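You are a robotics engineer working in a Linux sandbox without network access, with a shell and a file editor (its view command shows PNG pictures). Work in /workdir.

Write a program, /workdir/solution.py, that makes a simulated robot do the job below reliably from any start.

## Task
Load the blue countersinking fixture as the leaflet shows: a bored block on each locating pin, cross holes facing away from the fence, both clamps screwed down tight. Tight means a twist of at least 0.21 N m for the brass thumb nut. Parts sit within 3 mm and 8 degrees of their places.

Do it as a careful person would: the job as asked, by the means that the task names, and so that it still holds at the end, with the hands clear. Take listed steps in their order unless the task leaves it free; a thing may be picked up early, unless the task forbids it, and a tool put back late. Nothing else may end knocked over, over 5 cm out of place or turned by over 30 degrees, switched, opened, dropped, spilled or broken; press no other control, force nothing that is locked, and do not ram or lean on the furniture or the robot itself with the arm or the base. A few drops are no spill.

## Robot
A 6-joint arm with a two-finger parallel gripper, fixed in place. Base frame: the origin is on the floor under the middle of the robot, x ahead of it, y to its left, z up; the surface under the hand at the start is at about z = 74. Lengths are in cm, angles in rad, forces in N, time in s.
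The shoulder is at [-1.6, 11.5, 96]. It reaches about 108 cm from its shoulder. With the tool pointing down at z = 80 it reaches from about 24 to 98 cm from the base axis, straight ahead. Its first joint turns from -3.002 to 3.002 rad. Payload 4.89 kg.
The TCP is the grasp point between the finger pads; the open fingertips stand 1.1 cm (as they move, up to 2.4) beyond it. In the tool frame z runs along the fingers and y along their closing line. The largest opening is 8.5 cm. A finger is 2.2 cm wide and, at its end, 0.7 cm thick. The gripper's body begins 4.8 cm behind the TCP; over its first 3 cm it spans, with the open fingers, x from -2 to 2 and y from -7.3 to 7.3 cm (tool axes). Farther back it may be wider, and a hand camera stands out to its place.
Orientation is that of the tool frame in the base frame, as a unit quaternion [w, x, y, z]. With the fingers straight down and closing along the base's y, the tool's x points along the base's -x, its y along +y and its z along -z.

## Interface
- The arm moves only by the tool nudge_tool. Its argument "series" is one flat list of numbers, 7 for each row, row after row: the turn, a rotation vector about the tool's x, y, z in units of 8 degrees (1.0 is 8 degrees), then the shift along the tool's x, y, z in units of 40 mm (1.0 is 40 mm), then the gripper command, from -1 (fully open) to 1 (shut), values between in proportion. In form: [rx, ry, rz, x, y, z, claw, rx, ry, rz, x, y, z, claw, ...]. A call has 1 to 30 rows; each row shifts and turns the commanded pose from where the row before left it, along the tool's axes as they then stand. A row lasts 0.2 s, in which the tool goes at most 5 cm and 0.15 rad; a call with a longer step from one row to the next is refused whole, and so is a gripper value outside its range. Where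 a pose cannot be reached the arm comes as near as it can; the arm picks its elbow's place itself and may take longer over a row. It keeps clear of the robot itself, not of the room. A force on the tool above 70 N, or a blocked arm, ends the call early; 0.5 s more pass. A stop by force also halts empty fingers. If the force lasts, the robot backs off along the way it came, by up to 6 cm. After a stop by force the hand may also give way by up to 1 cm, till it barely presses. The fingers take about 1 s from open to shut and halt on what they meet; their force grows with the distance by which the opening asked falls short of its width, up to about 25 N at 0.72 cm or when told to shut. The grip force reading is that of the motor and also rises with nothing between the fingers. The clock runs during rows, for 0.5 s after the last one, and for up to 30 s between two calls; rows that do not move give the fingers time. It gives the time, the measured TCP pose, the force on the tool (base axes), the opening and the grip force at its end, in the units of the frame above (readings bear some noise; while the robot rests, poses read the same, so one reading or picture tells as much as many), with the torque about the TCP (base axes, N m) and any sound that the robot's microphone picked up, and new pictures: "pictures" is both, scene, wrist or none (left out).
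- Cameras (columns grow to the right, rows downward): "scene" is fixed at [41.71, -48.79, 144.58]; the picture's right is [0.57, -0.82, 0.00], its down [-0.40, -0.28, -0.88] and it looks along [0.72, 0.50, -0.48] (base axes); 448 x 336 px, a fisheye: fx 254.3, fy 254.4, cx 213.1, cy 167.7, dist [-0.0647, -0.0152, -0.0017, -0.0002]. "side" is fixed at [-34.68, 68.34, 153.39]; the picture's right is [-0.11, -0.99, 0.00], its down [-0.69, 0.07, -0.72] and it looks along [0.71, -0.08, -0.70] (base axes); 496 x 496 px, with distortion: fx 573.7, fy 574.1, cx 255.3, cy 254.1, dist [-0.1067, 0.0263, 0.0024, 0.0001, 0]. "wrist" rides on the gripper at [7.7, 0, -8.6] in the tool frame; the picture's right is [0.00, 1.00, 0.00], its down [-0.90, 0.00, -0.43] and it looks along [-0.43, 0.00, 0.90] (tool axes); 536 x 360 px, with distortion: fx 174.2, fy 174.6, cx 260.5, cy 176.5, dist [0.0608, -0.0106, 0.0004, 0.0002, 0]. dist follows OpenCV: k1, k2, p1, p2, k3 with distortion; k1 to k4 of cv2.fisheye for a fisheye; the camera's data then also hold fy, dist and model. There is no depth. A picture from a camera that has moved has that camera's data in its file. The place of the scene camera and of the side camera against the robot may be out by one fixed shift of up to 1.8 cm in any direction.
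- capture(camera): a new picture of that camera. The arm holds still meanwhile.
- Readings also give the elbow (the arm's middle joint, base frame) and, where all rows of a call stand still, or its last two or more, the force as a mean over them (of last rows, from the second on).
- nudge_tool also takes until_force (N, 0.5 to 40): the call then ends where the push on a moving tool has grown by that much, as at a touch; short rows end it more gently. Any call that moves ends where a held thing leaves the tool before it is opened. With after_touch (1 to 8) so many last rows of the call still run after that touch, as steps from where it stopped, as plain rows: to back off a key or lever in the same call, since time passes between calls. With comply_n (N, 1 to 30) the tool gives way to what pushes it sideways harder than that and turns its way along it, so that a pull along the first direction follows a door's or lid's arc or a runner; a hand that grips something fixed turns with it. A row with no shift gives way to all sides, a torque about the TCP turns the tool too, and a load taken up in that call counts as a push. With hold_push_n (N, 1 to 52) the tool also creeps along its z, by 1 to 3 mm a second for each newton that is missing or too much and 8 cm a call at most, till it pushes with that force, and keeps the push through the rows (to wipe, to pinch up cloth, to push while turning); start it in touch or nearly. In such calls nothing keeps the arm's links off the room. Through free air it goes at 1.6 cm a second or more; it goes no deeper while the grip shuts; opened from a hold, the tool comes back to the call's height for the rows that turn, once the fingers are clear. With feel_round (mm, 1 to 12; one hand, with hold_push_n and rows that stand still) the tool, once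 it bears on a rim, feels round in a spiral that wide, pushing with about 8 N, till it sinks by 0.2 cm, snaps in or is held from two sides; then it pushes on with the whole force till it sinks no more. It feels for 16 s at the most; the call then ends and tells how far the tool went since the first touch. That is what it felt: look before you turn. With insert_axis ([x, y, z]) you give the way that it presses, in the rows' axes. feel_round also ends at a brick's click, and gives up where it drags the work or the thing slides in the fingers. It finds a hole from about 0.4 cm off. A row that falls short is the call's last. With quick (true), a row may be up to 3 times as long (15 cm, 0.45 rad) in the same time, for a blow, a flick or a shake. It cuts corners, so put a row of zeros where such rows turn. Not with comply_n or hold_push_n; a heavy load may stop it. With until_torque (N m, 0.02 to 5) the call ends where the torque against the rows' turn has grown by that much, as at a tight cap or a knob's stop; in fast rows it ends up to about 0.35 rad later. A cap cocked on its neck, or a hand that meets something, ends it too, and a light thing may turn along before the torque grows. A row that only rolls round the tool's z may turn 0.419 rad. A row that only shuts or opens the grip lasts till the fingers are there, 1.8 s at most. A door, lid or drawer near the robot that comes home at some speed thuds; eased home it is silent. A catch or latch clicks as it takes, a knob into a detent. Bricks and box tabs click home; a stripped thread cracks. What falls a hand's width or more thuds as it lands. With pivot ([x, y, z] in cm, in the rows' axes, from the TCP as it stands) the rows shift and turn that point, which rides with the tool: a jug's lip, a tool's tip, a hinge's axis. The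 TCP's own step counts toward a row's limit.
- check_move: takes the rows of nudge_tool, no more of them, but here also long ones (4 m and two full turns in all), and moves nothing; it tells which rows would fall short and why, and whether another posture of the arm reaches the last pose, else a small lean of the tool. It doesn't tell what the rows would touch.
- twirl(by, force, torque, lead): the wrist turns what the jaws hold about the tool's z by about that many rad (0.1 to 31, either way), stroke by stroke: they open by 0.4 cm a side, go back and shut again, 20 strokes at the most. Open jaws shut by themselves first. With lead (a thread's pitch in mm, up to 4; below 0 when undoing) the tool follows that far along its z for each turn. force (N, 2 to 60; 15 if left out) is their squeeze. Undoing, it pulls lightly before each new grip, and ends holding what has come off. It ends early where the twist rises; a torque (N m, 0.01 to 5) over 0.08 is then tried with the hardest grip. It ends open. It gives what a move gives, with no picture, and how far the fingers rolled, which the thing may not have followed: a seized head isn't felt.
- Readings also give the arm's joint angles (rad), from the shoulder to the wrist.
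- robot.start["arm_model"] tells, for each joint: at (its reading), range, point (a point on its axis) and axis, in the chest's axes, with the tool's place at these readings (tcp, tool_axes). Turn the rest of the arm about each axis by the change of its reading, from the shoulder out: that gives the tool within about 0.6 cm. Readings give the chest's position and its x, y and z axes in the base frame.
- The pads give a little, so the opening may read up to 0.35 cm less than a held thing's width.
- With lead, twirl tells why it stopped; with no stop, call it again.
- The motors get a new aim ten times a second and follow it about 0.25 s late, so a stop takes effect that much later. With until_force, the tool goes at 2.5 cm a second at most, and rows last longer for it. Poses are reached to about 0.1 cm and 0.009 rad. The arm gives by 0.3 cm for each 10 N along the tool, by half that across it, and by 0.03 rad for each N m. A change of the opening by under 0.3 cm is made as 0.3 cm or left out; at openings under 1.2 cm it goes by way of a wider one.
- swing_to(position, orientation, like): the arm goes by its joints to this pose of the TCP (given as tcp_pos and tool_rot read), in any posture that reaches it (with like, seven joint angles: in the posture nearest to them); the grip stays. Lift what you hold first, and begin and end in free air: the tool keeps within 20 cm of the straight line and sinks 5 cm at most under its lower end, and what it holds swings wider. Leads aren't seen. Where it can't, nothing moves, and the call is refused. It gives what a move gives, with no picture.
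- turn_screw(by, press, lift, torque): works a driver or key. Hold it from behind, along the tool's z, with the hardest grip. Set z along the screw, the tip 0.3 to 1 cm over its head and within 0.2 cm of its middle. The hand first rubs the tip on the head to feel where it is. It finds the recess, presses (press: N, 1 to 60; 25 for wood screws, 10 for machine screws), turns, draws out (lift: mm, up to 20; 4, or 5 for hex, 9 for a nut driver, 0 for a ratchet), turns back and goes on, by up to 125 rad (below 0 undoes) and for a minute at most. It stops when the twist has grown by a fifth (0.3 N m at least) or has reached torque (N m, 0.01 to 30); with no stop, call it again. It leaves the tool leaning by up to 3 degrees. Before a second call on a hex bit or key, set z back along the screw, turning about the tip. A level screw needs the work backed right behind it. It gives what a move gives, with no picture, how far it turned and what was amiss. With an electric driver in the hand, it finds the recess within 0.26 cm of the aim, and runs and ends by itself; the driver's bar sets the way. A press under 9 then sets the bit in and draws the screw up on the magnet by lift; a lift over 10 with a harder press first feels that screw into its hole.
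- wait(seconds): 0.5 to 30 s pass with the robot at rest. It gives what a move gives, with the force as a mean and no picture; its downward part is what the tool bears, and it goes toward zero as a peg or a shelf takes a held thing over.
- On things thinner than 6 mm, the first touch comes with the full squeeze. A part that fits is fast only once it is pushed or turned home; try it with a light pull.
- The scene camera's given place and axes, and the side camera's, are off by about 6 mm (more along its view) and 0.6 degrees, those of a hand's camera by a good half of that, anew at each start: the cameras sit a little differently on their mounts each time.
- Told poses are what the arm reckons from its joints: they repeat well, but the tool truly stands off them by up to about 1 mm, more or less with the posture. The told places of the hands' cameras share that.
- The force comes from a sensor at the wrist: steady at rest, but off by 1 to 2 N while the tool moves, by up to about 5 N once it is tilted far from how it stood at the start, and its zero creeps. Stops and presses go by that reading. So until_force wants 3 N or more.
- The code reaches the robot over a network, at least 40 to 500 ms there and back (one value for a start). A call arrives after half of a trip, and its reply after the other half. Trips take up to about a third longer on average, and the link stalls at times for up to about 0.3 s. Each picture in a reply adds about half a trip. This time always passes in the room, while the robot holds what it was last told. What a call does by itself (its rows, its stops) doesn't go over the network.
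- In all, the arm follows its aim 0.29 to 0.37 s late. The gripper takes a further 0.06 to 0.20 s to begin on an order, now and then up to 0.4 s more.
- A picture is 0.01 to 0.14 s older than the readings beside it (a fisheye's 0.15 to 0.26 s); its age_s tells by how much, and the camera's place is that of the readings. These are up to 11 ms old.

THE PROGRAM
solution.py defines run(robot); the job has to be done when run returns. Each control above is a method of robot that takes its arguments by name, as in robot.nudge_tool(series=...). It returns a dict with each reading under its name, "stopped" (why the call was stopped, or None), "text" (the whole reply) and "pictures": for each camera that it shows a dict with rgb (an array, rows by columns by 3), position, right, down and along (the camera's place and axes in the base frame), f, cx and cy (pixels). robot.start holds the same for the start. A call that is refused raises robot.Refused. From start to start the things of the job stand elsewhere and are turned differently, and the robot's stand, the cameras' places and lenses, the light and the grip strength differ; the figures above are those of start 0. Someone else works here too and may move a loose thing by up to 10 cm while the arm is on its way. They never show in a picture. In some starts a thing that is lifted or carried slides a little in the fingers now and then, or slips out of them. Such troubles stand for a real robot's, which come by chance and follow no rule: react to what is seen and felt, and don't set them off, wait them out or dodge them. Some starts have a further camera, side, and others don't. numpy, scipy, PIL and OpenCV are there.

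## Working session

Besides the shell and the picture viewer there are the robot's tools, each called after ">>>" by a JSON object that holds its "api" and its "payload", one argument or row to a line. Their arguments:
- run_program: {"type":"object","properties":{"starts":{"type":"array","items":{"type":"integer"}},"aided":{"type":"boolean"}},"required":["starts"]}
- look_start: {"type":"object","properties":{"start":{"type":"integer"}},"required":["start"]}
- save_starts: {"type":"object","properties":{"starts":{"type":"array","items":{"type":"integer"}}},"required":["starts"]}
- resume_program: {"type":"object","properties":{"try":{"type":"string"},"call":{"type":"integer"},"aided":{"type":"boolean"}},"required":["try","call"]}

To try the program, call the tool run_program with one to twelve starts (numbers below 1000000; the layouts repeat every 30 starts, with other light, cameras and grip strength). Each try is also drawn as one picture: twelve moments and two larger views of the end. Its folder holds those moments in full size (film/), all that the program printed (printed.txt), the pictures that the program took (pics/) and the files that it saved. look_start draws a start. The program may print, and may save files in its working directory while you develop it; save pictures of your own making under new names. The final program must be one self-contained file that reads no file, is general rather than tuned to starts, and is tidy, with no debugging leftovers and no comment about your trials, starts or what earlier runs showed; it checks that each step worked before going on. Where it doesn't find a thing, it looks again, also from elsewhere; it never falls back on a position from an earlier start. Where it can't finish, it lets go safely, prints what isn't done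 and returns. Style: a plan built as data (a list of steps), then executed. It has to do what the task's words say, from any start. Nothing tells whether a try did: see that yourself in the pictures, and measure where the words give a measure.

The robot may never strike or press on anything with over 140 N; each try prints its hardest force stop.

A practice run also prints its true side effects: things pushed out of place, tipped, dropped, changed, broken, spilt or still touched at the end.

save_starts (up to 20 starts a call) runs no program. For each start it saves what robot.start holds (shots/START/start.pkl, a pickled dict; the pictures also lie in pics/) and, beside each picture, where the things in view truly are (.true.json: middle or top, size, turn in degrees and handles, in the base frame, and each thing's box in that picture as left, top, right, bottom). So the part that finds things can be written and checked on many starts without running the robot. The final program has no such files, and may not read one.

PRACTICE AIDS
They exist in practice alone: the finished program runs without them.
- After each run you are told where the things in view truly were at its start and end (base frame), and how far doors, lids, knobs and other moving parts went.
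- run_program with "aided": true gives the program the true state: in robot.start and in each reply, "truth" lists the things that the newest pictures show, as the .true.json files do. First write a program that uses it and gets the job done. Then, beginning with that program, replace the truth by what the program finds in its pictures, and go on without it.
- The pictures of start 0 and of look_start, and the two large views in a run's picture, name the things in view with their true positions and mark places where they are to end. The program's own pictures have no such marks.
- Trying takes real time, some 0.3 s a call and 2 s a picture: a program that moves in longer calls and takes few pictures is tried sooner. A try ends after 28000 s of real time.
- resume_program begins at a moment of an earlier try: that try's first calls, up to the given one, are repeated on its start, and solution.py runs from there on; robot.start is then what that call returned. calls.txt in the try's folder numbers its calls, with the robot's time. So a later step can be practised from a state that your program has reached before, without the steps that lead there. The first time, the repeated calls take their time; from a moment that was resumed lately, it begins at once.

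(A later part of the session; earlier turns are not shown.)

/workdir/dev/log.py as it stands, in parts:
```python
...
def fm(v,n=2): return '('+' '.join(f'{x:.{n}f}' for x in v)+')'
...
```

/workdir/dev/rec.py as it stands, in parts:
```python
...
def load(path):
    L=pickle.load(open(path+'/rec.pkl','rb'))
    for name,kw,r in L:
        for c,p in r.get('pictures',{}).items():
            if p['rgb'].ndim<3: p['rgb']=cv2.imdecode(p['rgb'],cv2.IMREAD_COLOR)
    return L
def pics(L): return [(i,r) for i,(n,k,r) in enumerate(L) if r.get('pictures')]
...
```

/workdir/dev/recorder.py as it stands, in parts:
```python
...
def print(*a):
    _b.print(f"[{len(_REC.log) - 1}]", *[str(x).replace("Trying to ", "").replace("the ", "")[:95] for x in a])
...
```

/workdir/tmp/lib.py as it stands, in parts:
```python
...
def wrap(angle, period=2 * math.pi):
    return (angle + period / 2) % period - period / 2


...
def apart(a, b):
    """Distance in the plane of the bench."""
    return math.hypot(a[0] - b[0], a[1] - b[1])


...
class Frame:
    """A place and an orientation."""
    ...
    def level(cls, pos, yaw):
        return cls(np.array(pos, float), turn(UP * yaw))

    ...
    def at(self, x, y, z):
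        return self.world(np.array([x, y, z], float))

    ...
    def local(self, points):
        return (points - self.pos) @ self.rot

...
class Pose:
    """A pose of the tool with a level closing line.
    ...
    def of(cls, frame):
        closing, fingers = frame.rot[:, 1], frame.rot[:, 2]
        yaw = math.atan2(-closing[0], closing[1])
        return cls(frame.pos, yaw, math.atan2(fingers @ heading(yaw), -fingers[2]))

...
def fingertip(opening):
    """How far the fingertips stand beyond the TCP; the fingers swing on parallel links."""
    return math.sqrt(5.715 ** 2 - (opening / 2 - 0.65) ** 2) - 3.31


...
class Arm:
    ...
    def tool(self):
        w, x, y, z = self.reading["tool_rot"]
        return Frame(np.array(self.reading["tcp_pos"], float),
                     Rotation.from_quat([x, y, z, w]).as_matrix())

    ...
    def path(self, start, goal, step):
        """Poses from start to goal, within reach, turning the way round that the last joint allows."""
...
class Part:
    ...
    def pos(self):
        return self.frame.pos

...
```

```bash
cd /workdir && cat dev/log.py; python3 dev/log.py 021_start41 180 204
```

```text
"""python3 dev/log.py RUN first last : one line a call"""
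import sys,pickle,math; sys.path[:0]=['/workdir/tmp','/workdir/dev']
from lib import *
def tool(r):
    w,x,y,z=r['tool_rot']; return Frame(np.array(r['tcp_pos']),Rotation.from_quat([x,y,z,w]).as_matrix())
def fm(v,n=2): return '('+' '.join(f'{x:.{n}f}' for x in v)+')'
SK=('complete','carry_out','go','look','look_from')
def line(i,n,k,r):
    if 'tcp_pos' not in r: return f'{i} {n}'
    T=tool(r); p=Pose.of(T); f=Frame.level(*r['_fix']) if '_fix' in r else Frame.level([0,0,0],0)
    st=r.get('stopped') or ''; st=st.replace('stopped in row','row').replace('the force on the tool changed by as much as was asked','FORCE').split('; the commanded')[0][:110]
    oor=[str(v)[:70] for kk,v in r.items() if kk.startswith('out of reach')]
    heard=[l for l in r['text'].split('\n') if 'heard' in l or 'sound' in l]
    near=[t for t in r.get('truth') or [] if apart(t['centre'],T.pos)<4 and 'tilt' in t]
    near=sorted(near,key=lambda t:np.linalg.norm(t['centre']-T.pos))[:1]
    tr=[f"{t['name'][-6:]}{fm(f.local(np.array(t['centre'])),1)} y{math.degrees(wrap(math.radians(t['yaw'])-f.yaw)):.0f} t{t['tilt']}" for t in near]
    return f"{i} {r['t']:.0f}s {'.'.join(s for s in r.get('_stack',[]) if s not in SK)} {fm(f.local(T.pos))} y{math.degrees(wrap(p.yaw-f.yaw)):.0f} l{math.degrees(p.lean):.0f} w{r['width']:.2f} F{fm(r['force'],0)} Tz{r['torque'][2]:.2f} {'P ' if r['pictures'] else ''}{st} {' '.join(oor+heard+tr)}"
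if __name__=='__main__':
    L=pickle.load(open(f'/workdir/runs/{sys.argv[1]}/rec.pkl','rb')); last=None
    for i in range(int(sys.argv[2]),min(len(L),int(sys.argv[3])+1)):
        if L[i][2].get('_step')!=last: last=L[i][2].get('_step'); print('--',last)
        print(line(i,*L[i]))
-- fit the bored block at +10.6 cm
180 711s fit.lower_onto.press_to (10.47 -0.04 7.31) y-0 l19 w4.20 F(-0 0 -1) Tz0.06 row 17: FORCE  block(10.6 -0.0 4.8) y-0 t0
181 712s fit.let_go (10.47 -0.04 7.31) y-0 l19 w4.87 F(-1 -0 1) Tz0.06   block(10.6 -0.0 4.8) y-0 t0
182 714s fit.rise (10.45 -0.03 13.94) y0 l19 w4.87 F(-1 0 1) Tz0.01   block(10.6 -0.0 4.8) y-0 t0
183 719s inspect (10.54 -3.06 13.04) y90 l17 w4.87 F(0 1 1) Tz-0.01 P   block(10.6 -0.0 4.8) y-0 t0
-- fit the clamp at -7.2 cm
184 724s fit.fetch.confirm (17.67 -21.44 8.16) y52 l0 w5.95 F(0 0 0) Tz0.01 P   clamp(17.8 -21.4 1.0) y142 t0
185 727s fit.fetch.pick (17.73 -21.43 3.18) y52 l0 w5.95 F(0 0 0) Tz0.00   clamp(17.8 -21.4 1.0) y142 t0
186 730s fit.fetch.pick (17.73 -21.44 3.18) y52 l0 w4.39 F(0 0 0) Tz0.00   clamp(17.8 -21.4 1.0) y142 t0
187 732s fit.lower_onto (13.86 -18.19 14.34) y57 l0 w0.00 F(0 1 0) Tz-0.01 P row 6: the held thing left the tool heard: thud, thud, thud
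188 734s withdraw (13.86 -18.20 14.34) y57 l0 w0.79 F(0 1 0) Tz0.00  heard: thud
189 736s withdraw (13.83 -18.19 19.39) y57 l0 w0.79 F(0 1 0) Tz-0.02  
190 740s inspect (-7.17 -2.98 12.96) y90 l17 w0.79 F(0 1 1) Tz-0.02 P  
191 744s survey (-0.03 -8.04 19.49) y90 l0 w8.52 F(0 1 0) Tz-0.01 P  
192 748s survey (23.96 -8.00 19.45) y90 l0 w8.52 F(0 1 0) Tz-0.01 P  
193 751s survey (24.86 5.48 19.50) y90 l14 w8.52 F(0 1 1) Tz-0.02 P  
194 755s survey (0.01 6.99 19.50) y90 l14 w8.52 F(0 1 1) Tz-0.02 P  
195 760s survey (-27.03 6.95 19.44) y90 l14 w8.52 F(0 1 1) Tz-0.03 P  
196 765s survey (-23.98 -7.95 19.56) y90 l0 w8.52 F(0 1 0) Tz0.01 P  
197 774s fit.fetch.confirm (15.33 -10.05 8.33) y88 l-0 w4.63 F(0 1 0) Tz0.00 P   clamp(15.3 -10.2 1.0) y-92 t0
198 777s fit.fetch.pick (15.35 -10.02 3.36) y88 l-0 w4.63 F(0 1 0) Tz0.00   clamp(15.3 -10.2 1.0) y-92 t0
199 779s fit.fetch.pick (15.34 -10.03 3.35) y88 l-0 w3.00 F(0 1 1) Tz0.01   clamp(15.3 -10.2 1.0) y-92 t0
200 783s fit.lower_onto (-7.01 0.02 14.56) y0 l0 w0.00 F(0 1 1) Tz-0.01 P row 17: the held thing left the tool  clamp(-3.5 -1.4 7.6) y177 t0
201 785s withdraw (-7.00 0.02 14.56) y0 l0 w0.79 F(0 1 1) Tz-0.01   clamp(-3.5 -1.4 7.6) y177 t0
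202 787s withdraw (-7.02 0.02 19.59) y0 l0 w0.79 F(-0 0 0) Tz-0.03   clamp(-3.5 -1.4 7.6) y177 t0
203 792s inspect (-7.17 -2.96 12.98) y90 l17 w0.79 F(0 1 1) Tz-0.02 P  
204 796s survey (-0.01 -8.05 19.47) y90 l0 w8.52 F(-0 0 0) Tz-0.01 P  
```

View /workdir/runs/021_start41/film.png

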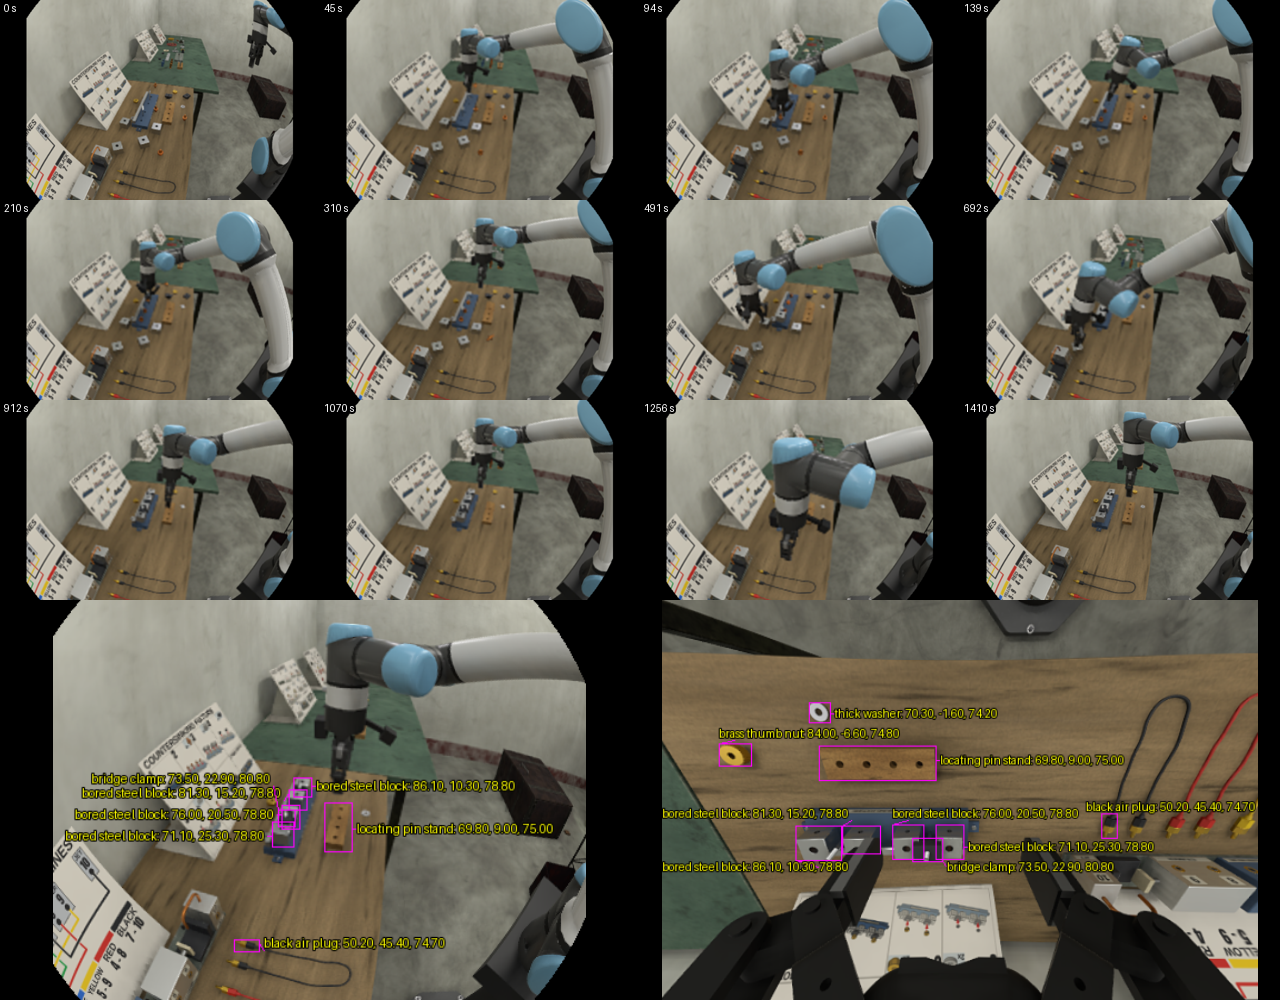

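```bash
cd /workdir && cat > tmp/drops.py <<'EOF'
import sys,pickle,math,glob,os; sys.path[:0]=['/workdir/tmp','/workdir/dev']
from lib import *
from log import tool,fm
NAMES={'locating pin':'locating pin','bored block':'bored steel block','clamp':'bridge clamp','washer':'thick washer','thumb nut':'brass thumb nut'}
for d in sorted(glob.glob('runs/0*')):
    p=d+'/rec.pkl'
    if not os.path.exists(p): continue
    try: L=pickle.load(open(p,'rb'))
    except Exception as e: continue
    for i,(n,k,r) in enumerate(L):
        if 'left the tool' in (r.get('stopped') or '') and '_fix' in r:
            f=Frame.level(*r['_fix']); T=tool(r); P=Pose.of(T)
            held=r.get('_held')
            if not held: continue
            nm=NAMES[held[0]]
            # the pick
            j=i-1
            while j>0 and 'pick' not in L[j][2].get('_stack',[]): j-=1
            w=L[j][2]['width']; ff=L[j][2]['finger_force']; T0=tool(L[j][2])
            before={}
            for jj in range(max(0,j-12),j+1):
                for t in L[jj][2].get('truth') or []:
                    if t['name']==nm: before[t.get('id',t.get('body',None)) or tuple(np.round(t['centre'],0))]=np.array(t['centre'])
            after=[]
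            for jj in range(i+2,min(len(L),i+11)):
                if L[jj][2]['pictures']:
                    for t in L[jj][2].get('truth') or []:
                        if t['name']==nm and all(np.linalg.norm(np.array(t['centre'])-b)>0.3 or apart(b,T0.pos)<2.5 for b in before.values()) and all(np.linalg.norm(np.array(t['centre'])-a[0])>0.5 for a in after): after.append((np.array(t['centre']),t.get('tilt')))
            heard=[l for l in r['text'].split('\n') if 'heard' in l]
            print(d[5:],i,held[0][-5:],f'w{w:.1f} f{ff:.0f} y{math.degrees(wrap(P.yaw-f.yaw)):.0f} l{math.degrees(P.lean):.0f}',r['stopped'].split(':')[0][11:],fm(f.local(T0.pos),0),'->',fm(f.local(T.pos),0),'|',' '.join(fm(f.local(a),0)+f't{t}' for a,t in after[:2]),*heard)
EOF
python3 tmp/drops.py
```

```text
012_start0 65 g pin w1.2 f25 y93 l-27 row 5 (15 -8 3) -> (15 -7 13) | (12 -13 1)t115
012_start12 85 g pin w1.2 f34 y135 l25 row 8 (-23 1 5) -> (-22 1 7) | (-23 1 2)t0
012_start12 131 g pin w1.2 f34 y124 l25 row 5 (-23 1 5) -> (-19 1 16) | 
012_start6 40 g pin w1.2 f28 y39 l25 row 4 (15 -21 5) -> (14 -20 13) | (17 -23 1)t90
013_start16 54 g pin w1.2 f21 y95 l25 row 4 (14 -8 5) -> (14 -7 13) | (12 -6 1)t115
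013_start17 34 g pin w1.2 f27 y117 l25 row 6 (-13 9 5) -> (-10 6 15) | (-17 14 1)t63 heard: thud
013_start17 57 g pin w1.2 f27 y79 l25 row 7 (17 -14 5) -> (14 -11 15) | (28 -10 1)t63 heard: thud, thud
013_start18 25 g pin w1.2 f36 y86 l25 row 5 (8 -6 5) -> (7 -6 17) | (-4 -5 1)t90
013_start21 77 block w4.2 f24 y180 l0 row 6 (-6 -20 4) -> (-6 -16 15) | (-7 -19 2)t0
013_start21 164 asher w2.4 f24 y76 l0 row 4 (26 7 3) -> (26 7 14) | (26 6 0)t0
013_start22 65 block w4.2 f43 y-152 l0 row 5 (-27 -19 4) -> (-24 -16 11) | (-27 -19 2)t0
015_start12 62 block w4.2 f34 y73 l-0 row 10 (-14 -10 4) -> (-13 -6 11) | (-13 -8 2)t0
015_start12 161 b nut w3.0 f34 y97 l0 row 6 (26 -5 3) -> (24 -5 14) | (27 -5 1)t0 heard: thud
015_start16 61 block w4.2 f22 y-179 l0 row 10 (-9 -21 4) -> (-10 -3 15) | (-15 -7 2)t90
015_start16 161 clamp w4.4 f22 y64 l0 row 4 (6 9 3) -> (6 9 14) | (5 8 1)t0
015_start18 140 asher w2.4 f36 y114 l-1 row 12 (20 -21 2) -> (-4 -3 14) | (3 -7 0)t0 heard: thud
015_start26 50 g pin w1.0 f23 y74 l14 row 5 (-8 -8 4) -> (-10 -8 10) | (-6 -7 1)t90
015_start26 133 g pin w2.4 f24 y90 l0 row 5 (-15 -11 3) -> (-16 -11 8) | (-15 -11 1)t63
015_start26 373 g pin w2.4 f24 y90 l0 row 5 (-16 -11 3) -> (-16 -11 8) | (-16 -10 1)t115
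015_start26 607 g pin w2.4 f24 y90 l-0 row 5 (-16 -11 3) -> (-16 -11 8) | (-16 -9 1)t115
016_start23 34 g pin w1.2 f27 y29 l0 row 6 (2 -5 5) -> (-0 -4 11) | (-1 -8 1)t115
016_start23 56 g pin w1.2 f27 y24 l19 row 8 (-25 22 5) -> (-18 17 17) | (-23 20 2)t0 heard: thud
016_start23 132 g pin w1.2 f27 y47 l31 row 5 (-17 -17 3) -> (-17 -17 17) | (-13 -17 1)t115
016_start6 83 block w4.2 f29 y49 l0 row 4 (-21 -9 4) -> (-21 -9 15) | (-21 -9 2)t0
020_start16 130 block w4.2 f22 y-180 l0 row 8 (-16 -11 4) -> (-5 -7 15) | (-12 -9 2)t0 heard: thud
020_start16 148 block w4.2 f22 y-180 l0 row 4 (-12 -9 4) -> (-12 -9 15) | (-12 -9 2)t0
020_start22 88 g pin w1.2 f44 y162 l0 row 10 (-16 -11 5) -> (3 -3 17) | (5 -9 1)t114 heard: thud
020_start22 151 block w4.2 f43 y-179 l0 row 10 (-27 -19 4) -> (-11 -0 11) | (-17 -7 2)t0
020_start22 175 block w4.2 f43 y176 l0 row 5 (-1 -19 4) -> (-1 -19 15) | (-1 -18 2)t0
020_start22 203 block w4.2 f43 y101 l-0 row 6 (-1 -18 4) -> (-5 -16 9) | (-3 -20 2)t0
020_start28 134 b nut w2.9 f21 y87 l0 row 4 (26 -6 3) -> (26 -6 14) | (25 -6 1)t0
020_start28 160 b nut w3.0 f21 y173 l-0 row 15 (25 -6 3) -> (16 -3 14) | (21 -1 1)t180 heard: thud
020_start28 173 b nut w2.9 f20 y-133 l35 row 4 (21 -0 3) -> (21 -0 12) | (21 -0 1)t180
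020_start28 315 b nut w2.9 f21 y95 l-2 row 4 (15 -11 3) -> (13 -11 8) | (15 -12 1)t0
021_start41 41 g pin w1.2 f22 y38 l0 row 5 (25 0 5) -> (22 0 17) | (30 -7 1)t90
021_start41 77 g pin w1.2 f22 y43 l-0 row 5 (-15 -18 5) -> (-12 -16 15) | (-18 -16 1)t115
021_start41 138 block w4.2 f22 y73 l0 row 6 (-14 7 4) -> (-14 2 12) | (-13 7 2)t0
021_start41 187 clamp w4.4 f22 y57 l0 row 6 (18 -21 3) -> (14 -18 14) | (-73 -33 -73)t0 heard: thud, thud, thud
021_start41 200 clamp w3.0 f21 y0 l0 row 17 (15 -10 3) -> (-7 0 15) | (-3 -1 8)t0
021_start48 147 asher w2.5 f31 y63 l-0 row 9 (20 -21 3) -> (7 -11 14) | (11 -14 0)t0 heard: thud
021_start51 116 clamp w4.4 f20 y86 l0 row 4 (22 -4 3) -> (22 -4 14) | (22 -3 1)t0
021_start54 41 g pin w1.3 f25 y116 l-0 row 10 (14 -18 5) -> (10 -11 15) | (10 -11 1)t63 heard: thud
021_start54 54 g pin w2.4 f24 y89 l-2 row 11 (9 9 3) -> (22 -5 10) | (23 13 1)t63
021_start55 135 b nut w2.9 f21 y80 l-0 row 5 (25 2 3) -> (24 2 14) | (25 2 1)t0
021_start55 148 b nut w2.9 f20 y93 l0 row 7 (25 2 3) -> (22 2 14) | (25 2 1)t0 heard: thud
```

```bash
cd /workdir && cat > tmp/pics.py <<'EOF'
import sys,pickle,cv2,numpy as np
L=pickle.load(open(f'/workdir/runs/{sys.argv[1]}/rec.pkl','rb'))
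ims=[]
for a in sys.argv[2:]:
    im=cv2.imdecode(L[int(a)][2]['pictures']['wrist']['rgb'],1)[...,::-1].copy()
    cv2.putText(im,a,(5,20),0,0.7,(0,255,255),2); ims.append(im)
while len(ims)%2: ims.append(0*ims[0])
cv2.imwrite('/workdir/tmp/pics.png',np.vstack([np.hstack(ims[i:i+2]) for i in range(0,len(ims),2)]))
EOF
python3 tmp/pics.py 021_start41 184 187 191 192; python3 dev/log.py 021_start51 155 216 | grep -v survey; python3 dev/log.py 021_start43 99 103;python3 dev/log.py 021_start43 128 157 | grep -v survey; python3 dev/log.py 021_start44 17 24
```

```text
-- fit the washer at -7.2 cm
155 488s fit.rise (-7.18 0.12 16.67) y105 l0 w3.15 F(0 0 -0) Tz-0.02  washer(-7.2 0.1 8.1) y61 t0
156 491s inspect (-7.18 -2.94 13.00) y90 l17 w3.15 F(0 -1 0) Tz0.03 P  washer(-7.2 0.1 8.1) y61 t0
-- fit the washer at +7.2 cm
157 496s fit.fetch.confirm (22.30 13.99 7.68) y105 l6 w4.16 F(0 -0 0) Tz-0.01 P  washer(22.2 14.1 0.3) y115 t0
158 499s fit.fetch.pick (22.31 14.09 2.62) y107 l6 w4.16 F(0 -0 -0) Tz0.00  washer(22.2 14.1 0.3) y115 t0
159 500s fit.fetch.pick (22.35 14.13 2.95) y107 l7 w0.00 F(1 -1 6) Tz-0.01  washer(22.6 14.4 0.3) y107 t0
160 502s withdraw (22.35 14.13 2.98) y107 l6 w0.81 F(-0 -0 1) Tz-0.02  washer(22.6 14.5 0.3) y107 t0
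161 503s withdraw (22.29 14.03 7.61) y107 l6 w0.81 F(0 -0 0) Tz-0.02  washer(22.6 14.5 0.3) y107 t0
162 507s inspect (7.20 -2.94 12.98) y90 l17 w0.81 F(0 -2 -0) Tz0.04 P   clamp(7.2 0.1 6.9) y-180 t0
169 533s fit.fetch.confirm (22.77 14.37 7.63) y105 l6 w4.12 F(-0 -0 0) Tz-0.02 P  washer(22.6 14.5 0.3) y107 t0
170 536s fit.fetch.pick (22.75 14.41 2.62) y104 l6 w4.12 F(0 -0 0) Tz-0.02  washer(22.6 14.5 0.3) y107 t0
171 542s fit.fetch.pick (22.71 14.39 2.95) y104 l6 w0.00 F(-1 -0 6) Tz-0.03  washer(22.9 14.6 0.3) y107 t0
172 544s withdraw (22.70 14.37 2.98) y104 l6 w0.81 F(-0 -0 1) Tz-0.02  washer(22.8 14.6 0.3) y107 t0
173 545s withdraw (22.71 14.43 7.61) y104 l6 w0.81 F(0 -0 -0) Tz-0.03  washer(22.8 14.6 0.3) y107 t0
174 548s inspect (7.19 -2.92 13.05) y90 l17 w0.81 F(0 -1 -0) Tz0.05 P   clamp(7.2 0.1 6.9) y-180 t0
181 575s fit.fetch.confirm (22.82 14.55 7.66) y76 l6 w4.07 F(0 -0 0) Tz-0.01 P  washer(22.8 14.6 0.3) y107 t0
182 578s fit.fetch.pick (22.87 14.52 2.67) y75 l6 w4.07 F(0 -0 0) Tz-0.01  washer(22.8 14.6 0.3) y107 t0
183 584s fit.fetch.pick (22.85 14.54 2.94) y75 l6 w0.00 F(-0 -0 5) Tz-0.03  washer(22.8 14.8 0.3) y107 t0
184 585s withdraw (22.86 14.53 2.98) y75 l6 w0.81 F(0 -0 1) Tz-0.02  washer(22.8 14.7 0.4) y108 t0
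185 587s withdraw (22.88 14.57 7.67) y75 l6 w0.81 F(0 0 -1) Tz-0.04  washer(22.8 14.7 0.3) y108 t0
186 590s inspect (7.26 -2.92 12.99) y90 l17 w0.81 F(0 -2 0) Tz0.03 P   clamp(7.2 0.1 6.9) y-180 t0
201 643s fit.fetch.confirm (22.85 14.61 7.61) y106 l6 w4.16 F(0 -0 -0) Tz-0.03 P  washer(22.8 14.7 0.3) y108 t0
202 646s fit.fetch.pick (22.83 14.66 2.64) y106 l6 w4.16 F(-0 -0 0) Tz-0.03  washer(22.8 14.7 0.3) y108 t0
203 652s fit.fetch.pick (22.82 14.67 2.95) y106 l6 w0.00 F(-0 -0 5) Tz-0.05  washer(23.1 15.0 0.3) y107 t0
204 654s withdraw (22.81 14.65 2.99) y106 l6 w0.76 F(0 0 1) Tz-0.04  washer(23.3 15.1 0.3) y107 t0
205 655s withdraw (22.78 14.65 7.61) y106 l6 w0.81 F(0 -0 -0) Tz-0.04  washer(23.3 15.1 0.3) y107 t0
206 659s inspect (7.16 -3.02 13.02) y90 l17 w0.81 F(0 -1 -0) Tz0.02 P   clamp(7.2 0.1 6.9) y-180 t0
-- fit the bored block at +10.6 cm
99 335s inspect (10.62 -3.04 13.00) y90 l17 w4.87 F(0 -0 1) Tz0.01 P   block(10.7 -0.1 4.7) y-0 t0
-- fit the clamp at -7.2 cm
100 339s fit.fetch.confirm (24.04 -6.52 8.19) y68 l-0 w5.96 F(1 -0 1) Tz-0.01 P   clamp(24.0 -6.4 0.9) y158 t0
101 342s fit.fetch.pick (24.02 -6.47 3.16) y68 l-0 w5.96 F(1 -0 0) Tz-0.01  
102 344s fit.fetch.pick (24.02 -6.48 3.15) y68 l-0 w0.00 F(0 -0 1) Tz0.00  
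103 346s withdraw (24.02 -6.48 3.15) y68 l-0 w0.80 F(0 -0 1) Tz-0.01  
-- fit the clamp at +7.2 cm
128 434s fit.rise (7.23 -0.11 17.38) y90 l-0 w5.12 F(0 -0 -0) Tz-0.03   clamp(7.2 -0.0 6.7) y180 t0
129 436s inspect (7.19 -3.04 12.94) y90 l17 w5.12 F(0 -0 1) Tz0.01 P   clamp(7.2 -0.0 6.7) y180 t0
-- fit the washer at -7.2 cm
130 442s fit.fetch.confirm (25.28 -20.41 7.60) y78 l-0 w4.12 F(-0 -0 1) Tz-0.01 P  washer(25.3 -20.6 0.1) y159 t0
131 445s fit.fetch.pick (25.29 -20.61 2.59) y80 l-0 w4.12 F(1 0 1) Tz-0.01  washer(25.3 -20.6 0.1) y159 t0
132 447s fit.fetch.pick (25.29 -20.61 2.81) y80 l-0 w0.00 F(-1 -2 9) Tz-0.01  washer(25.3 -20.6 0.1) y157 t0
133 449s withdraw (25.29 -20.61 2.86) y80 l-0 w0.80 F(0 -0 1) Tz-0.02  washer(25.3 -20.5 0.1) y157 t0
134 450s withdraw (25.36 -20.52 7.57) y80 l-0 w0.80 F(1 0 0) Tz-0.03  washer(25.3 -20.5 0.1) y157 t0
135 455s inspect (-7.23 -3.00 12.90) y90 l17 w0.80 F(0 -0 0) Tz-0.01 P   clamp(-7.2 -0.1 6.7) y180 t0
142 486s fit.fetch.confirm (25.25 -20.48 7.62) y74 l-0 w4.12 F(0 -0 1) Tz-0.01 P  washer(25.3 -20.5 0.1) y157 t0
143 489s fit.fetch.pick (25.25 -20.54 2.57) y73 l-0 w4.12 F(0 -0 1) Tz0.00  washer(25.3 -20.5 0.1) y157 t0
144 490s fit.fetch.pick (25.25 -20.53 2.80) y73 l-0 w0.00 F(1 -0 1) Tz-0.01 row 1: the held thing left the tool washer(25.3 -20.5 0.1) y156 t0
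145 492s withdraw (25.26 -20.52 2.84) y73 l-0 w0.80 F(0 -0 2) Tz-0.01  washer(25.2 -20.5 0.1) y156 t0
146 493s withdraw (25.24 -20.58 7.81) y73 l-0 w0.80 F(0 0 0) Tz-0.02  washer(25.2 -20.5 0.1) y156 t0
147 498s inspect (-7.23 -3.01 13.03) y90 l17 w0.80 F(-0 -0 1) Tz-0.02 P   clamp(-7.2 -0.1 6.7) y180 t0
154 528s fit.fetch.confirm (25.17 -20.32 7.53) y76 l0 w4.07 F(0 -0 0) Tz-0.01 P  washer(25.2 -20.5 0.1) y156 t0
155 532s fit.fetch.pick (25.15 -20.34 2.49) y76 l0 w4.07 F(0 0 1) Tz0.00  washer(25.2 -20.5 0.1) y156 t0
156 533s fit.fetch.pick (25.16 -20.35 2.49) y76 l0 w2.44 F(1 0 1) Tz0.00  washer(25.1 -20.4 0.2) y156 t0
157 537s fit.lower_onto (-7.16 0.09 13.68) y45 l0 w2.44 F(0 -0 1) Tz-0.03 P  washer(-7.2 -0.0 11.3) y125 t0
-- locate the fixture
17 54s locate.survey (0.00 7.01 19.51) y90 l14 w8.51 F(-0 -0 -0) Tz0.01 P  
18 57s locate.survey (-26.33 5.97 19.54) y90 l14 w8.51 F(1 0 1) Tz0.00 P  
19 61s locate.survey (-23.97 -8.00 19.56) y90 l-0 w8.51 F(-1 0 1) Tz0.01 P  
-- fit the locating pin at -10.6 cm
20 76s fit.fetch.confirm (-3.47 -7.48 10.00) y107 l0 w2.81 F(-0 0 1) Tz0.02 P  ng pin(-3.5 -7.5 2.0) y-50 t0
21 80s fit.fetch.pick (-3.48 -7.50 5.10) y105 l0 w2.81 F(-0 0 1) Tz0.03  ng pin(-0.6 -6.6 1.2) y-76 t100
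22 81s fit.fetch.pick (-3.49 -7.49 5.08) y105 l0 w0.00 F(-0 0 1) Tz0.03  ng pin(-0.6 -6.6 1.2) y-76 t100
23 82s withdraw (-3.49 -7.49 5.08) y105 l0 w0.80 F(-0 0 1) Tz0.03  ng pin(-0.6 -6.6 1.2) y-76 t100
24 84s withdraw (-3.48 -7.53 10.04) y105 l0 w0.80 F(-1 1 0) Tz0.01  ng pin(-0.6 -6.6 1.2) y-76 t100
```

View /workdir/tmp/pics.png

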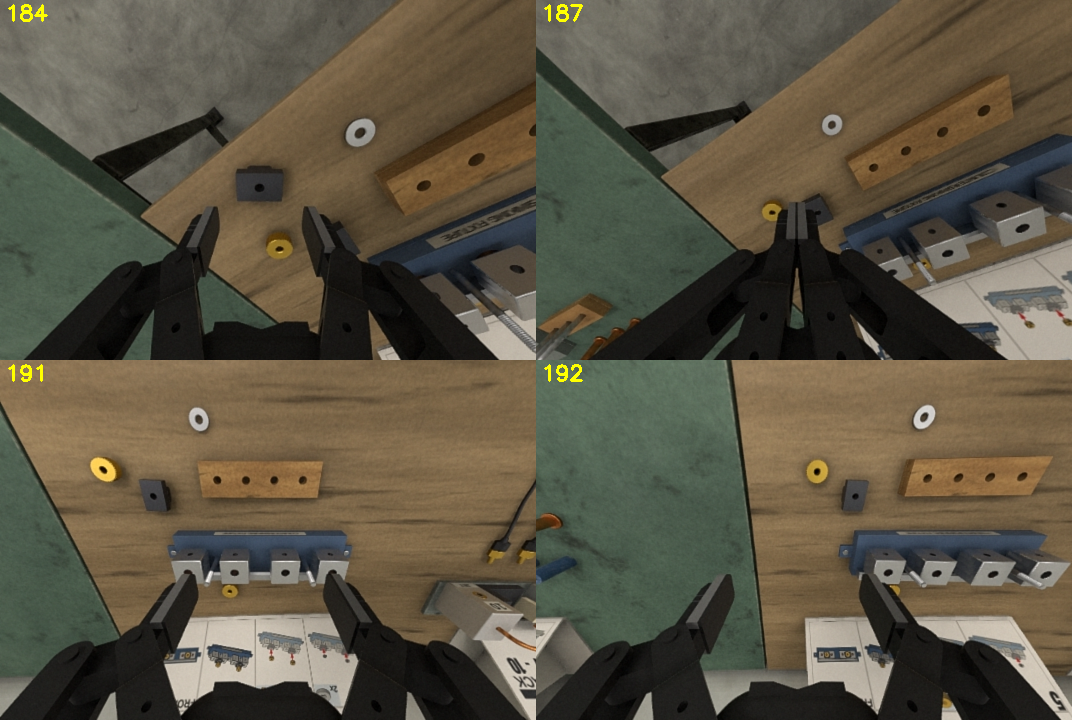

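```bash
cd /workdir && cat > tmp/wpick.py <<'EOF'
import sys,pickle,math,glob,os; sys.path[:0]=['/workdir/tmp','/workdir/dev']
from lib import *
from log import tool,fm
rows=[]
for d in sorted(glob.glob('runs/01[5-9]*')+glob.glob('runs/02*')):
    p=d+'/rec.pkl'
    if not os.path.exists(p): continue
    try: L=pickle.load(open(p,'rb'))
    except Exception as e: continue
    for i,(n,k,r) in enumerate(L[:-1]):
        if 'washer' in r.get('_step','') and r['_stack'][-1]=='go' and 'pick' in r['_stack'] and L[i+1][2]['_stack'][-1]=='pick':
            f=Frame.level(*r['_fix']); T=tool(r); P=Pose.of(T); r2=L[i+1][2]
            tr=[t for t in r.get('truth') or [] if t['name']=='thick washer' and apart(t['centre'],T.pos)<3]
            if not tr: continue
            c=np.array(tr[0]['centre']); tip=T.at(0,0,fingertip(2.5)); loc=T.local(c)
            rows.append((tip[2]-(c[2]-0.25), f"{d[5:]} {i} tip {tip[2]-(c[2]-0.25):.2f} bench {f.pos[2]:.2f} wz {c[2]:.2f} lean {math.degrees(P.lean):.0f} x {loc[0]:.2f} y {loc[1]:.2f} r {np.hypot(*T.pos[:2]):.0f} -> w {r2['width']:.2f} dz {r2['tcp_pos'][2]-T.pos[2]:.2f} f{r2['finger_force']:.0f} dt {r2['t']-r['t']:.1f}"))
for r in sorted(rows): print(r[1])
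EOF
python3 tmp/wpick.py
```

```text
021_start51 149 tip 0.04 bench 73.89 wz 74.20 lean 0 x -0.01 y 0.07 r 90 -> w 2.39 dz 0.02 f20 dt 1.2
020_start28 123 tip 0.06 bench 73.94 wz 74.20 lean 0 x -0.10 y -0.07 r 61 -> w 2.43 dz 0.01 f21 dt 1.6
015_start5 152 tip 0.07 bench 73.99 wz 74.20 lean -0 x 0.04 y -0.05 r 89 -> w 2.48 dz 0.00 f44 dt 1.6
021_start45 146 tip 0.07 bench 73.94 wz 74.20 lean 0 x 0.02 y 0.06 r 65 -> w 2.43 dz 0.00 f28 dt 1.3
016_start19 161 tip 0.07 bench 73.98 wz 74.20 lean -0 x -0.11 y -0.07 r 59 -> w 2.48 dz 0.00 f33 dt 1.5
015_start3 175 tip 0.08 bench 73.98 wz 74.20 lean 0 x 0.05 y -0.14 r 93 -> w 2.49 dz 0.02 f34 dt 1.6
016_start1 143 tip 0.09 bench 73.96 wz 74.20 lean 0 x -0.07 y -0.05 r 54 -> w 2.45 dz 0.01 f26 dt 1.5
021_start45 155 tip 0.10 bench 73.94 wz 74.20 lean 0 x 0.01 y 0.06 r 72 -> w 2.50 dz 0.00 f27 dt 1.5
016_start9 135 tip 0.10 bench 73.96 wz 74.20 lean 0 x -0.09 y -0.12 r 79 -> w 2.40 dz 0.03 f24 dt 1.5
016_start9 126 tip 0.11 bench 73.96 wz 74.20 lean 0 x -0.07 y -0.06 r 86 -> w 2.50 dz 0.02 f24 dt 1.5
021_start47 115 tip 0.11 bench 73.95 wz 74.20 lean -0 x 0.06 y 0.01 r 86 -> w 2.45 dz 0.01 f42 dt 2.0
016_start1 152 tip 0.11 bench 73.96 wz 74.20 lean -0 x -0.09 y -0.06 r 78 -> w 2.48 dz 0.00 f26 dt 1.7
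021_start54 183 tip 0.11 bench 73.98 wz 74.20 lean 0 x 0.09 y 0.10 r 50 -> w 2.48 dz 0.01 f26 dt 1.8
016_start3 224 tip 0.12 bench 73.98 wz 74.20 lean 0 x -0.08 y -0.06 r 69 -> w 2.49 dz 0.00 f34 dt 1.6
020_start22 277 tip 0.13 bench 73.99 wz 74.20 lean 0 x -0.07 y 0.13 r 92 -> w 2.40 dz 0.02 f44 dt 2.3
021_start54 192 tip 0.13 bench 73.98 wz 74.20 lean 0 x 0.14 y 0.11 r 86 -> w 2.48 dz 0.01 f24 dt 1.9
015_start8 174 tip 0.13 bench 73.98 wz 74.20 lean -0 x -0.06 y -0.12 r 58 -> w 2.47 dz 0.01 f29 dt 1.7
016_start19 170 tip 0.14 bench 73.98 wz 74.20 lean -0 x -0.07 y -0.02 r 51 -> w 2.44 dz 0.01 f32 dt 1.5
021_start55 115 tip 0.14 bench 73.98 wz 74.20 lean -0 x -0.10 y -0.05 r 56 -> w 2.49 dz 0.01 f21 dt 1.5
016_start3 215 tip 0.14 bench 73.98 wz 74.20 lean 0 x -0.07 y -0.10 r 93 -> w 2.49 dz 0.03 f34 dt 1.6
015_start12 141 tip 0.14 bench 74.02 wz 74.20 lean -0 x -0.00 y 0.05 r 76 -> w 2.44 dz 0.01 f34 dt 1.6
016_start6 137 tip 0.15 bench 74.02 wz 74.20 lean -0 x -0.01 y 0.04 r 75 -> w 2.47 dz 0.01 f29 dt 1.3
021_start42 138 tip 0.16 bench 74.02 wz 74.20 lean 0 x -0.05 y -0.15 r 76 -> w 2.44 dz 0.01 f27 dt 1.4
015_start12 150 tip 0.16 bench 74.02 wz 74.20 lean -0 x -0.04 y 0.02 r 52 -> w 2.49 dz 0.02 f34 dt 1.5
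020_start28 114 tip 0.16 bench 73.94 wz 74.20 lean -0 x 0.09 y -0.11 r 50 -> w 2.48 dz 0.01 f21 dt 1.6
021_start55 124 tip 0.16 bench 73.98 wz 74.20 lean 0 x 0.04 y -0.07 r 71 -> w 2.44 dz 0.00 f20 dt 1.4
021_start47 124 tip 0.16 bench 73.95 wz 74.20 lean 0 x 0.04 y -0.01 r 68 -> w 2.45 dz 0.00 f42 dt 2.0
020_start20 139 tip 0.17 bench 74.04 wz 74.20 lean -0 x 0.03 y -0.06 r 78 -> w 2.48 dz 0.01 f22 dt 1.7
015_start20 151 tip 0.17 bench 74.04 wz 74.20 lean -0 x 0.04 y 0.03 r 79 -> w 2.48 dz 0.02 f21 dt 1.5
016_start2 154 tip 0.17 bench 74.05 wz 74.20 lean 0 x -0.07 y 0.03 r 76 -> w 2.44 dz 0.00 f38 dt 1.4
016_start7 121 tip 0.17 bench 74.01 wz 74.20 lean 0 x 0.10 y 0.03 r 82 -> w 2.48 dz 0.00 f43 dt 1.8
016_start23 228 tip 0.18 bench 74.02 wz 74.20 lean 0 x 0.04 y -0.04 r 83 -> w 2.39 dz 0.02 f27 dt 1.9
015_start11 183 tip 0.18 bench 74.07 wz 74.20 lean -0 x -0.07 y -0.02 r 83 -> w 2.44 dz 0.01 f30 dt 1.7
015_start5 132 tip 0.18 bench 73.99 wz 74.20 lean -0 x 0.08 y -0.07 r 78 -> w 2.40 dz -0.01 f44 dt 1.6
016_start0 139 tip 0.18 bench 74.01 wz 74.20 lean 0 x -0.07 y -0.06 r 84 -> w 2.45 dz 0.01 f25 dt 1.3
015_start20 131 tip 0.18 bench 74.04 wz 74.20 lean 0 x 0.08 y 0.05 r 56 -> w 2.48 dz 0.00 f22 dt 2.1
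021_start44 237 tip 0.18 bench 74.02 wz 74.20 lean 0 x 0.06 y -0.06 r 51 -> w 2.47 dz 0.01 f35 dt 1.6
015_start3 166 tip 0.19 bench 73.98 wz 74.20 lean 0 x 0.03 y -0.12 r 70 -> w 2.49 dz 0.01 f34 dt 1.6
020_start27 139 tip 0.20 bench 74.01 wz 74.20 lean 0 x 0.05 y 0.01 r 57 -> w 2.48 dz -0.01 f21 dt 1.5
015_start8 165 tip 0.20 bench 73.98 wz 74.20 lean 0 x 0.04 y -0.17 r 78 -> w 2.47 dz 0.00 f29 dt 1.7
020_start16 211 tip 0.20 bench 74.03 wz 74.20 lean 0 x 0.03 y -0.01 r 50 -> w 2.48 dz 0.01 f22 dt 1.4
016_start7 130 tip 0.20 bench 74.01 wz 74.20 lean 0 x 0.07 y 0.12 r 51 -> w 2.48 dz 0.01 f43 dt 1.5
020_start16 202 tip 0.20 bench 74.03 wz 74.20 lean -0 x -0.05 y -0.06 r 78 -> w 2.41 dz 0.00 f22 dt 1.5
020_start27 130 tip 0.20 bench 74.01 wz 74.20 lean -0 x 0.06 y 0.10 r 67 -> w 2.44 dz -0.01 f22 dt 1.6
021_start51 170 tip 0.20 bench 73.89 wz 74.20 lean 6 x 0.14 y 0.10 r 97 -> w 0.00 dz 0.33 f11 dt 5.7
021_start51 158 tip 0.20 bench 73.89 wz 74.20 lean 6 x 0.25 y 0.11 r 97 -> w 0.00 dz 0.33 f10 dt 1.3
016_start23 237 tip 0.21 bench 74.02 wz 74.20 lean 0 x 0.06 y 0.02 r 82 -> w 2.49 dz 0.03 f27 dt 1.8
016_start4 126 tip 0.21 bench 74.05 wz 74.20 lean 0 x 0.06 y 0.03 r 93 -> w 2.43 dz 0.01 f21 dt 1.7
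021_start42 147 tip 0.21 bench 74.02 wz 74.20 lean -0 x -0.14 y -0.18 r 52 -> w 2.48 dz 0.01 f27 dt 1.4
020_start20 119 tip 0.22 bench 74.04 wz 74.20 lean 0 x -0.03 y 0.07 r 55 -> w 2.48 dz 0.02 f21 dt 1.4
015_start16 194 tip 0.22 bench 74.04 wz 74.20 lean -0 x 0.02 y -0.09 r 50 -> w 2.48 dz 0.01 f22 dt 1.6
015_start16 185 tip 0.22 bench 74.04 wz 74.20 lean 0 x -0.00 y -0.12 r 78 -> w 2.41 dz 0.01 f22 dt 1.4
020_start29 178 tip 0.22 bench 74.03 wz 74.20 lean 0 x -0.05 y -0.04 r 64 -> w 2.50 dz 0.02 f32 dt 1.5
021_start48 167 tip 0.22 bench 74.04 wz 74.20 lean 0 x -0.08 y 0.04 r 64 -> w 2.48 dz 0.00 f30 dt 1.4
015_start14 147 tip 0.22 bench 74.05 wz 74.20 lean -0 x -0.05 y 0.09 r 58 -> w 2.44 dz 0.00 f28 dt 1.5
021_start51 202 tip 0.22 bench 73.89 wz 74.20 lean 6 x 0.21 y -0.01 r 98 -> w 0.00 dz 0.31 f10 dt 5.7
016_start4 135 tip 0.23 bench 74.05 wz 74.20 lean 0 x 0.01 y -0.11 r 86 -> w 2.47 dz -0.01 f21 dt 1.7
021_start44 228 tip 0.23 bench 74.02 wz 74.20 lean 0 x -0.00 y -0.09 r 58 -> w 2.39 dz 0.00 f34 dt 1.4
021_start58 136 tip 0.23 bench 74.04 wz 74.20 lean -0 x 0.02 y 0.01 r 61 -> w 2.48 dz 0.02 f21 dt 1.6
016_start10 117 tip 0.23 bench 74.09 wz 74.20 lean -0 x -0.04 y 0.11 r 81 -> w 2.44 dz 0.02 f36 dt 1.5
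016_start6 146 tip 0.23 bench 74.02 wz 74.20 lean 6 x 0.29 y -0.07 r 86 -> w 2.39 dz 0.00 f29 dt 1.3
020_start29 169 tip 0.24 bench 74.03 wz 74.20 lean 0 x 0.04 y -0.02 r 67 -> w 2.50 dz 0.02 f32 dt 1.6
020_start22 268 tip 0.24 bench 73.99 wz 74.20 lean 0 x -0.13 y 0.05 r 71 -> w 2.48 dz 0.00 f43 dt 2.1
016_start26 153 tip 0.25 bench 74.06 wz 74.20 lean 0 x -0.06 y 0.04 r 79 -> w 2.47 dz 0.00 f24 dt 1.5
015_start11 163 tip 0.25 bench 74.07 wz 74.20 lean -0 x -0.01 y -0.09 r 70 -> w 2.44 dz 0.00 f30 dt 1.6
016_start0 130 tip 0.25 bench 74.01 wz 74.20 lean 0 x -0.00 y -0.04 r 52 -> w 2.48 dz 0.00 f25 dt 1.4
021_start51 182 tip 0.25 bench 73.89 wz 74.20 lean 6 x 0.17 y 0.13 r 98 -> w 0.00 dz 0.27 f10 dt 5.6
016_start2 145 tip 0.26 bench 74.05 wz 74.20 lean -0 x 0.02 y -0.06 r 63 -> w 2.48 dz 0.00 f38 dt 1.6
021_start48 145 tip 0.26 bench 74.04 wz 74.20 lean -0 x 0.05 y -0.11 r 57 -> w 2.45 dz 0.01 f31 dt 1.5
020_start4 123 tip 0.26 bench 74.06 wz 74.20 lean 0 x 0.10 y -0.00 r 86 -> w 2.47 dz 0.02 f21 dt 1.7
021_start48 158 tip 0.27 bench 74.04 wz 74.20 lean -0 x -0.03 y -0.06 r 64 -> w 2.48 dz 0.01 f31 dt 1.4
021_start51 222 tip 0.27 bench 73.89 wz 74.20 lean 6 x 0.11 y -0.02 r 98 -> w 2.39 dz 0.00 f20 dt 1.4
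015_start18 138 tip 0.28 bench 74.12 wz 74.20 lean 0 x 0.09 y 0.03 r 57 -> w 2.39 dz 0.01 f36 dt 1.5
021_start58 127 tip 0.28 bench 74.04 wz 74.20 lean -0 x -0.01 y -0.04 r 50 -> w 2.48 dz 0.01 f21 dt 1.7
015_start18 160 tip 0.29 bench 74.12 wz 74.20 lean 0 x 0.04 y -0.10 r 73 -> w 2.44 dz 0.00 f38 dt 1.7
021_start35 132 tip 0.29 bench 74.14 wz 74.20 lean 0 x 0.14 y 0.05 r 78 -> w 2.44 dz 0.01 f42 dt 1.6
016_start10 126 tip 0.29 bench 74.09 wz 74.20 lean -0 x -0.01 y 0.04 r 61 -> w 2.48 dz 0.02 f37 dt 1.6
016_start26 144 tip 0.29 bench 74.06 wz 74.20 lean 0 x 0.08 y 0.05 r 63 -> w 2.47 dz 0.01 f24 dt 1.5
020_start4 114 tip 0.29 bench 74.06 wz 74.20 lean 0 x 0.10 y 0.16 r 94 -> w 2.43 dz 0.00 f21 dt 1.9
021_start35 152 tip 0.30 bench 74.14 wz 74.20 lean 0 x 0.17 y 0.02 r 88 -> w 2.48 dz 0.01 f42 dt 1.6
021_start43 164 tip 0.30 bench 74.14 wz 74.20 lean -0 x 0.15 y -0.03 r 78 -> w 2.48 dz 0.01 f32 dt 1.7
021_start43 155 tip 0.31 bench 74.14 wz 74.20 lean 0 x 0.17 y -0.07 r 53 -> w 2.44 dz 0.00 f32 dt 1.4
015_start18 151 tip 0.32 bench 74.12 wz 74.20 lean 0 x -0.08 y 0.07 r 64 -> w 2.48 dz 0.00 f37 dt 1.7
015_start14 156 tip 0.33 bench 74.05 wz 74.20 lean -0 x -0.03 y 0.12 r 51 -> w 2.49 dz -0.02 f28 dt 1.5
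021_start43 143 tip 0.39 bench 74.14 wz 74.20 lean -0 x -0.06 y -0.06 r 53 -> w 0.00 dz 0.23 f19 dt 1.6
021_start43 131 tip 0.41 bench 74.14 wz 74.20 lean -0 x -0.03 y 0.04 r 53 -> w 0.00 dz 0.22 f22 dt 1.8
```

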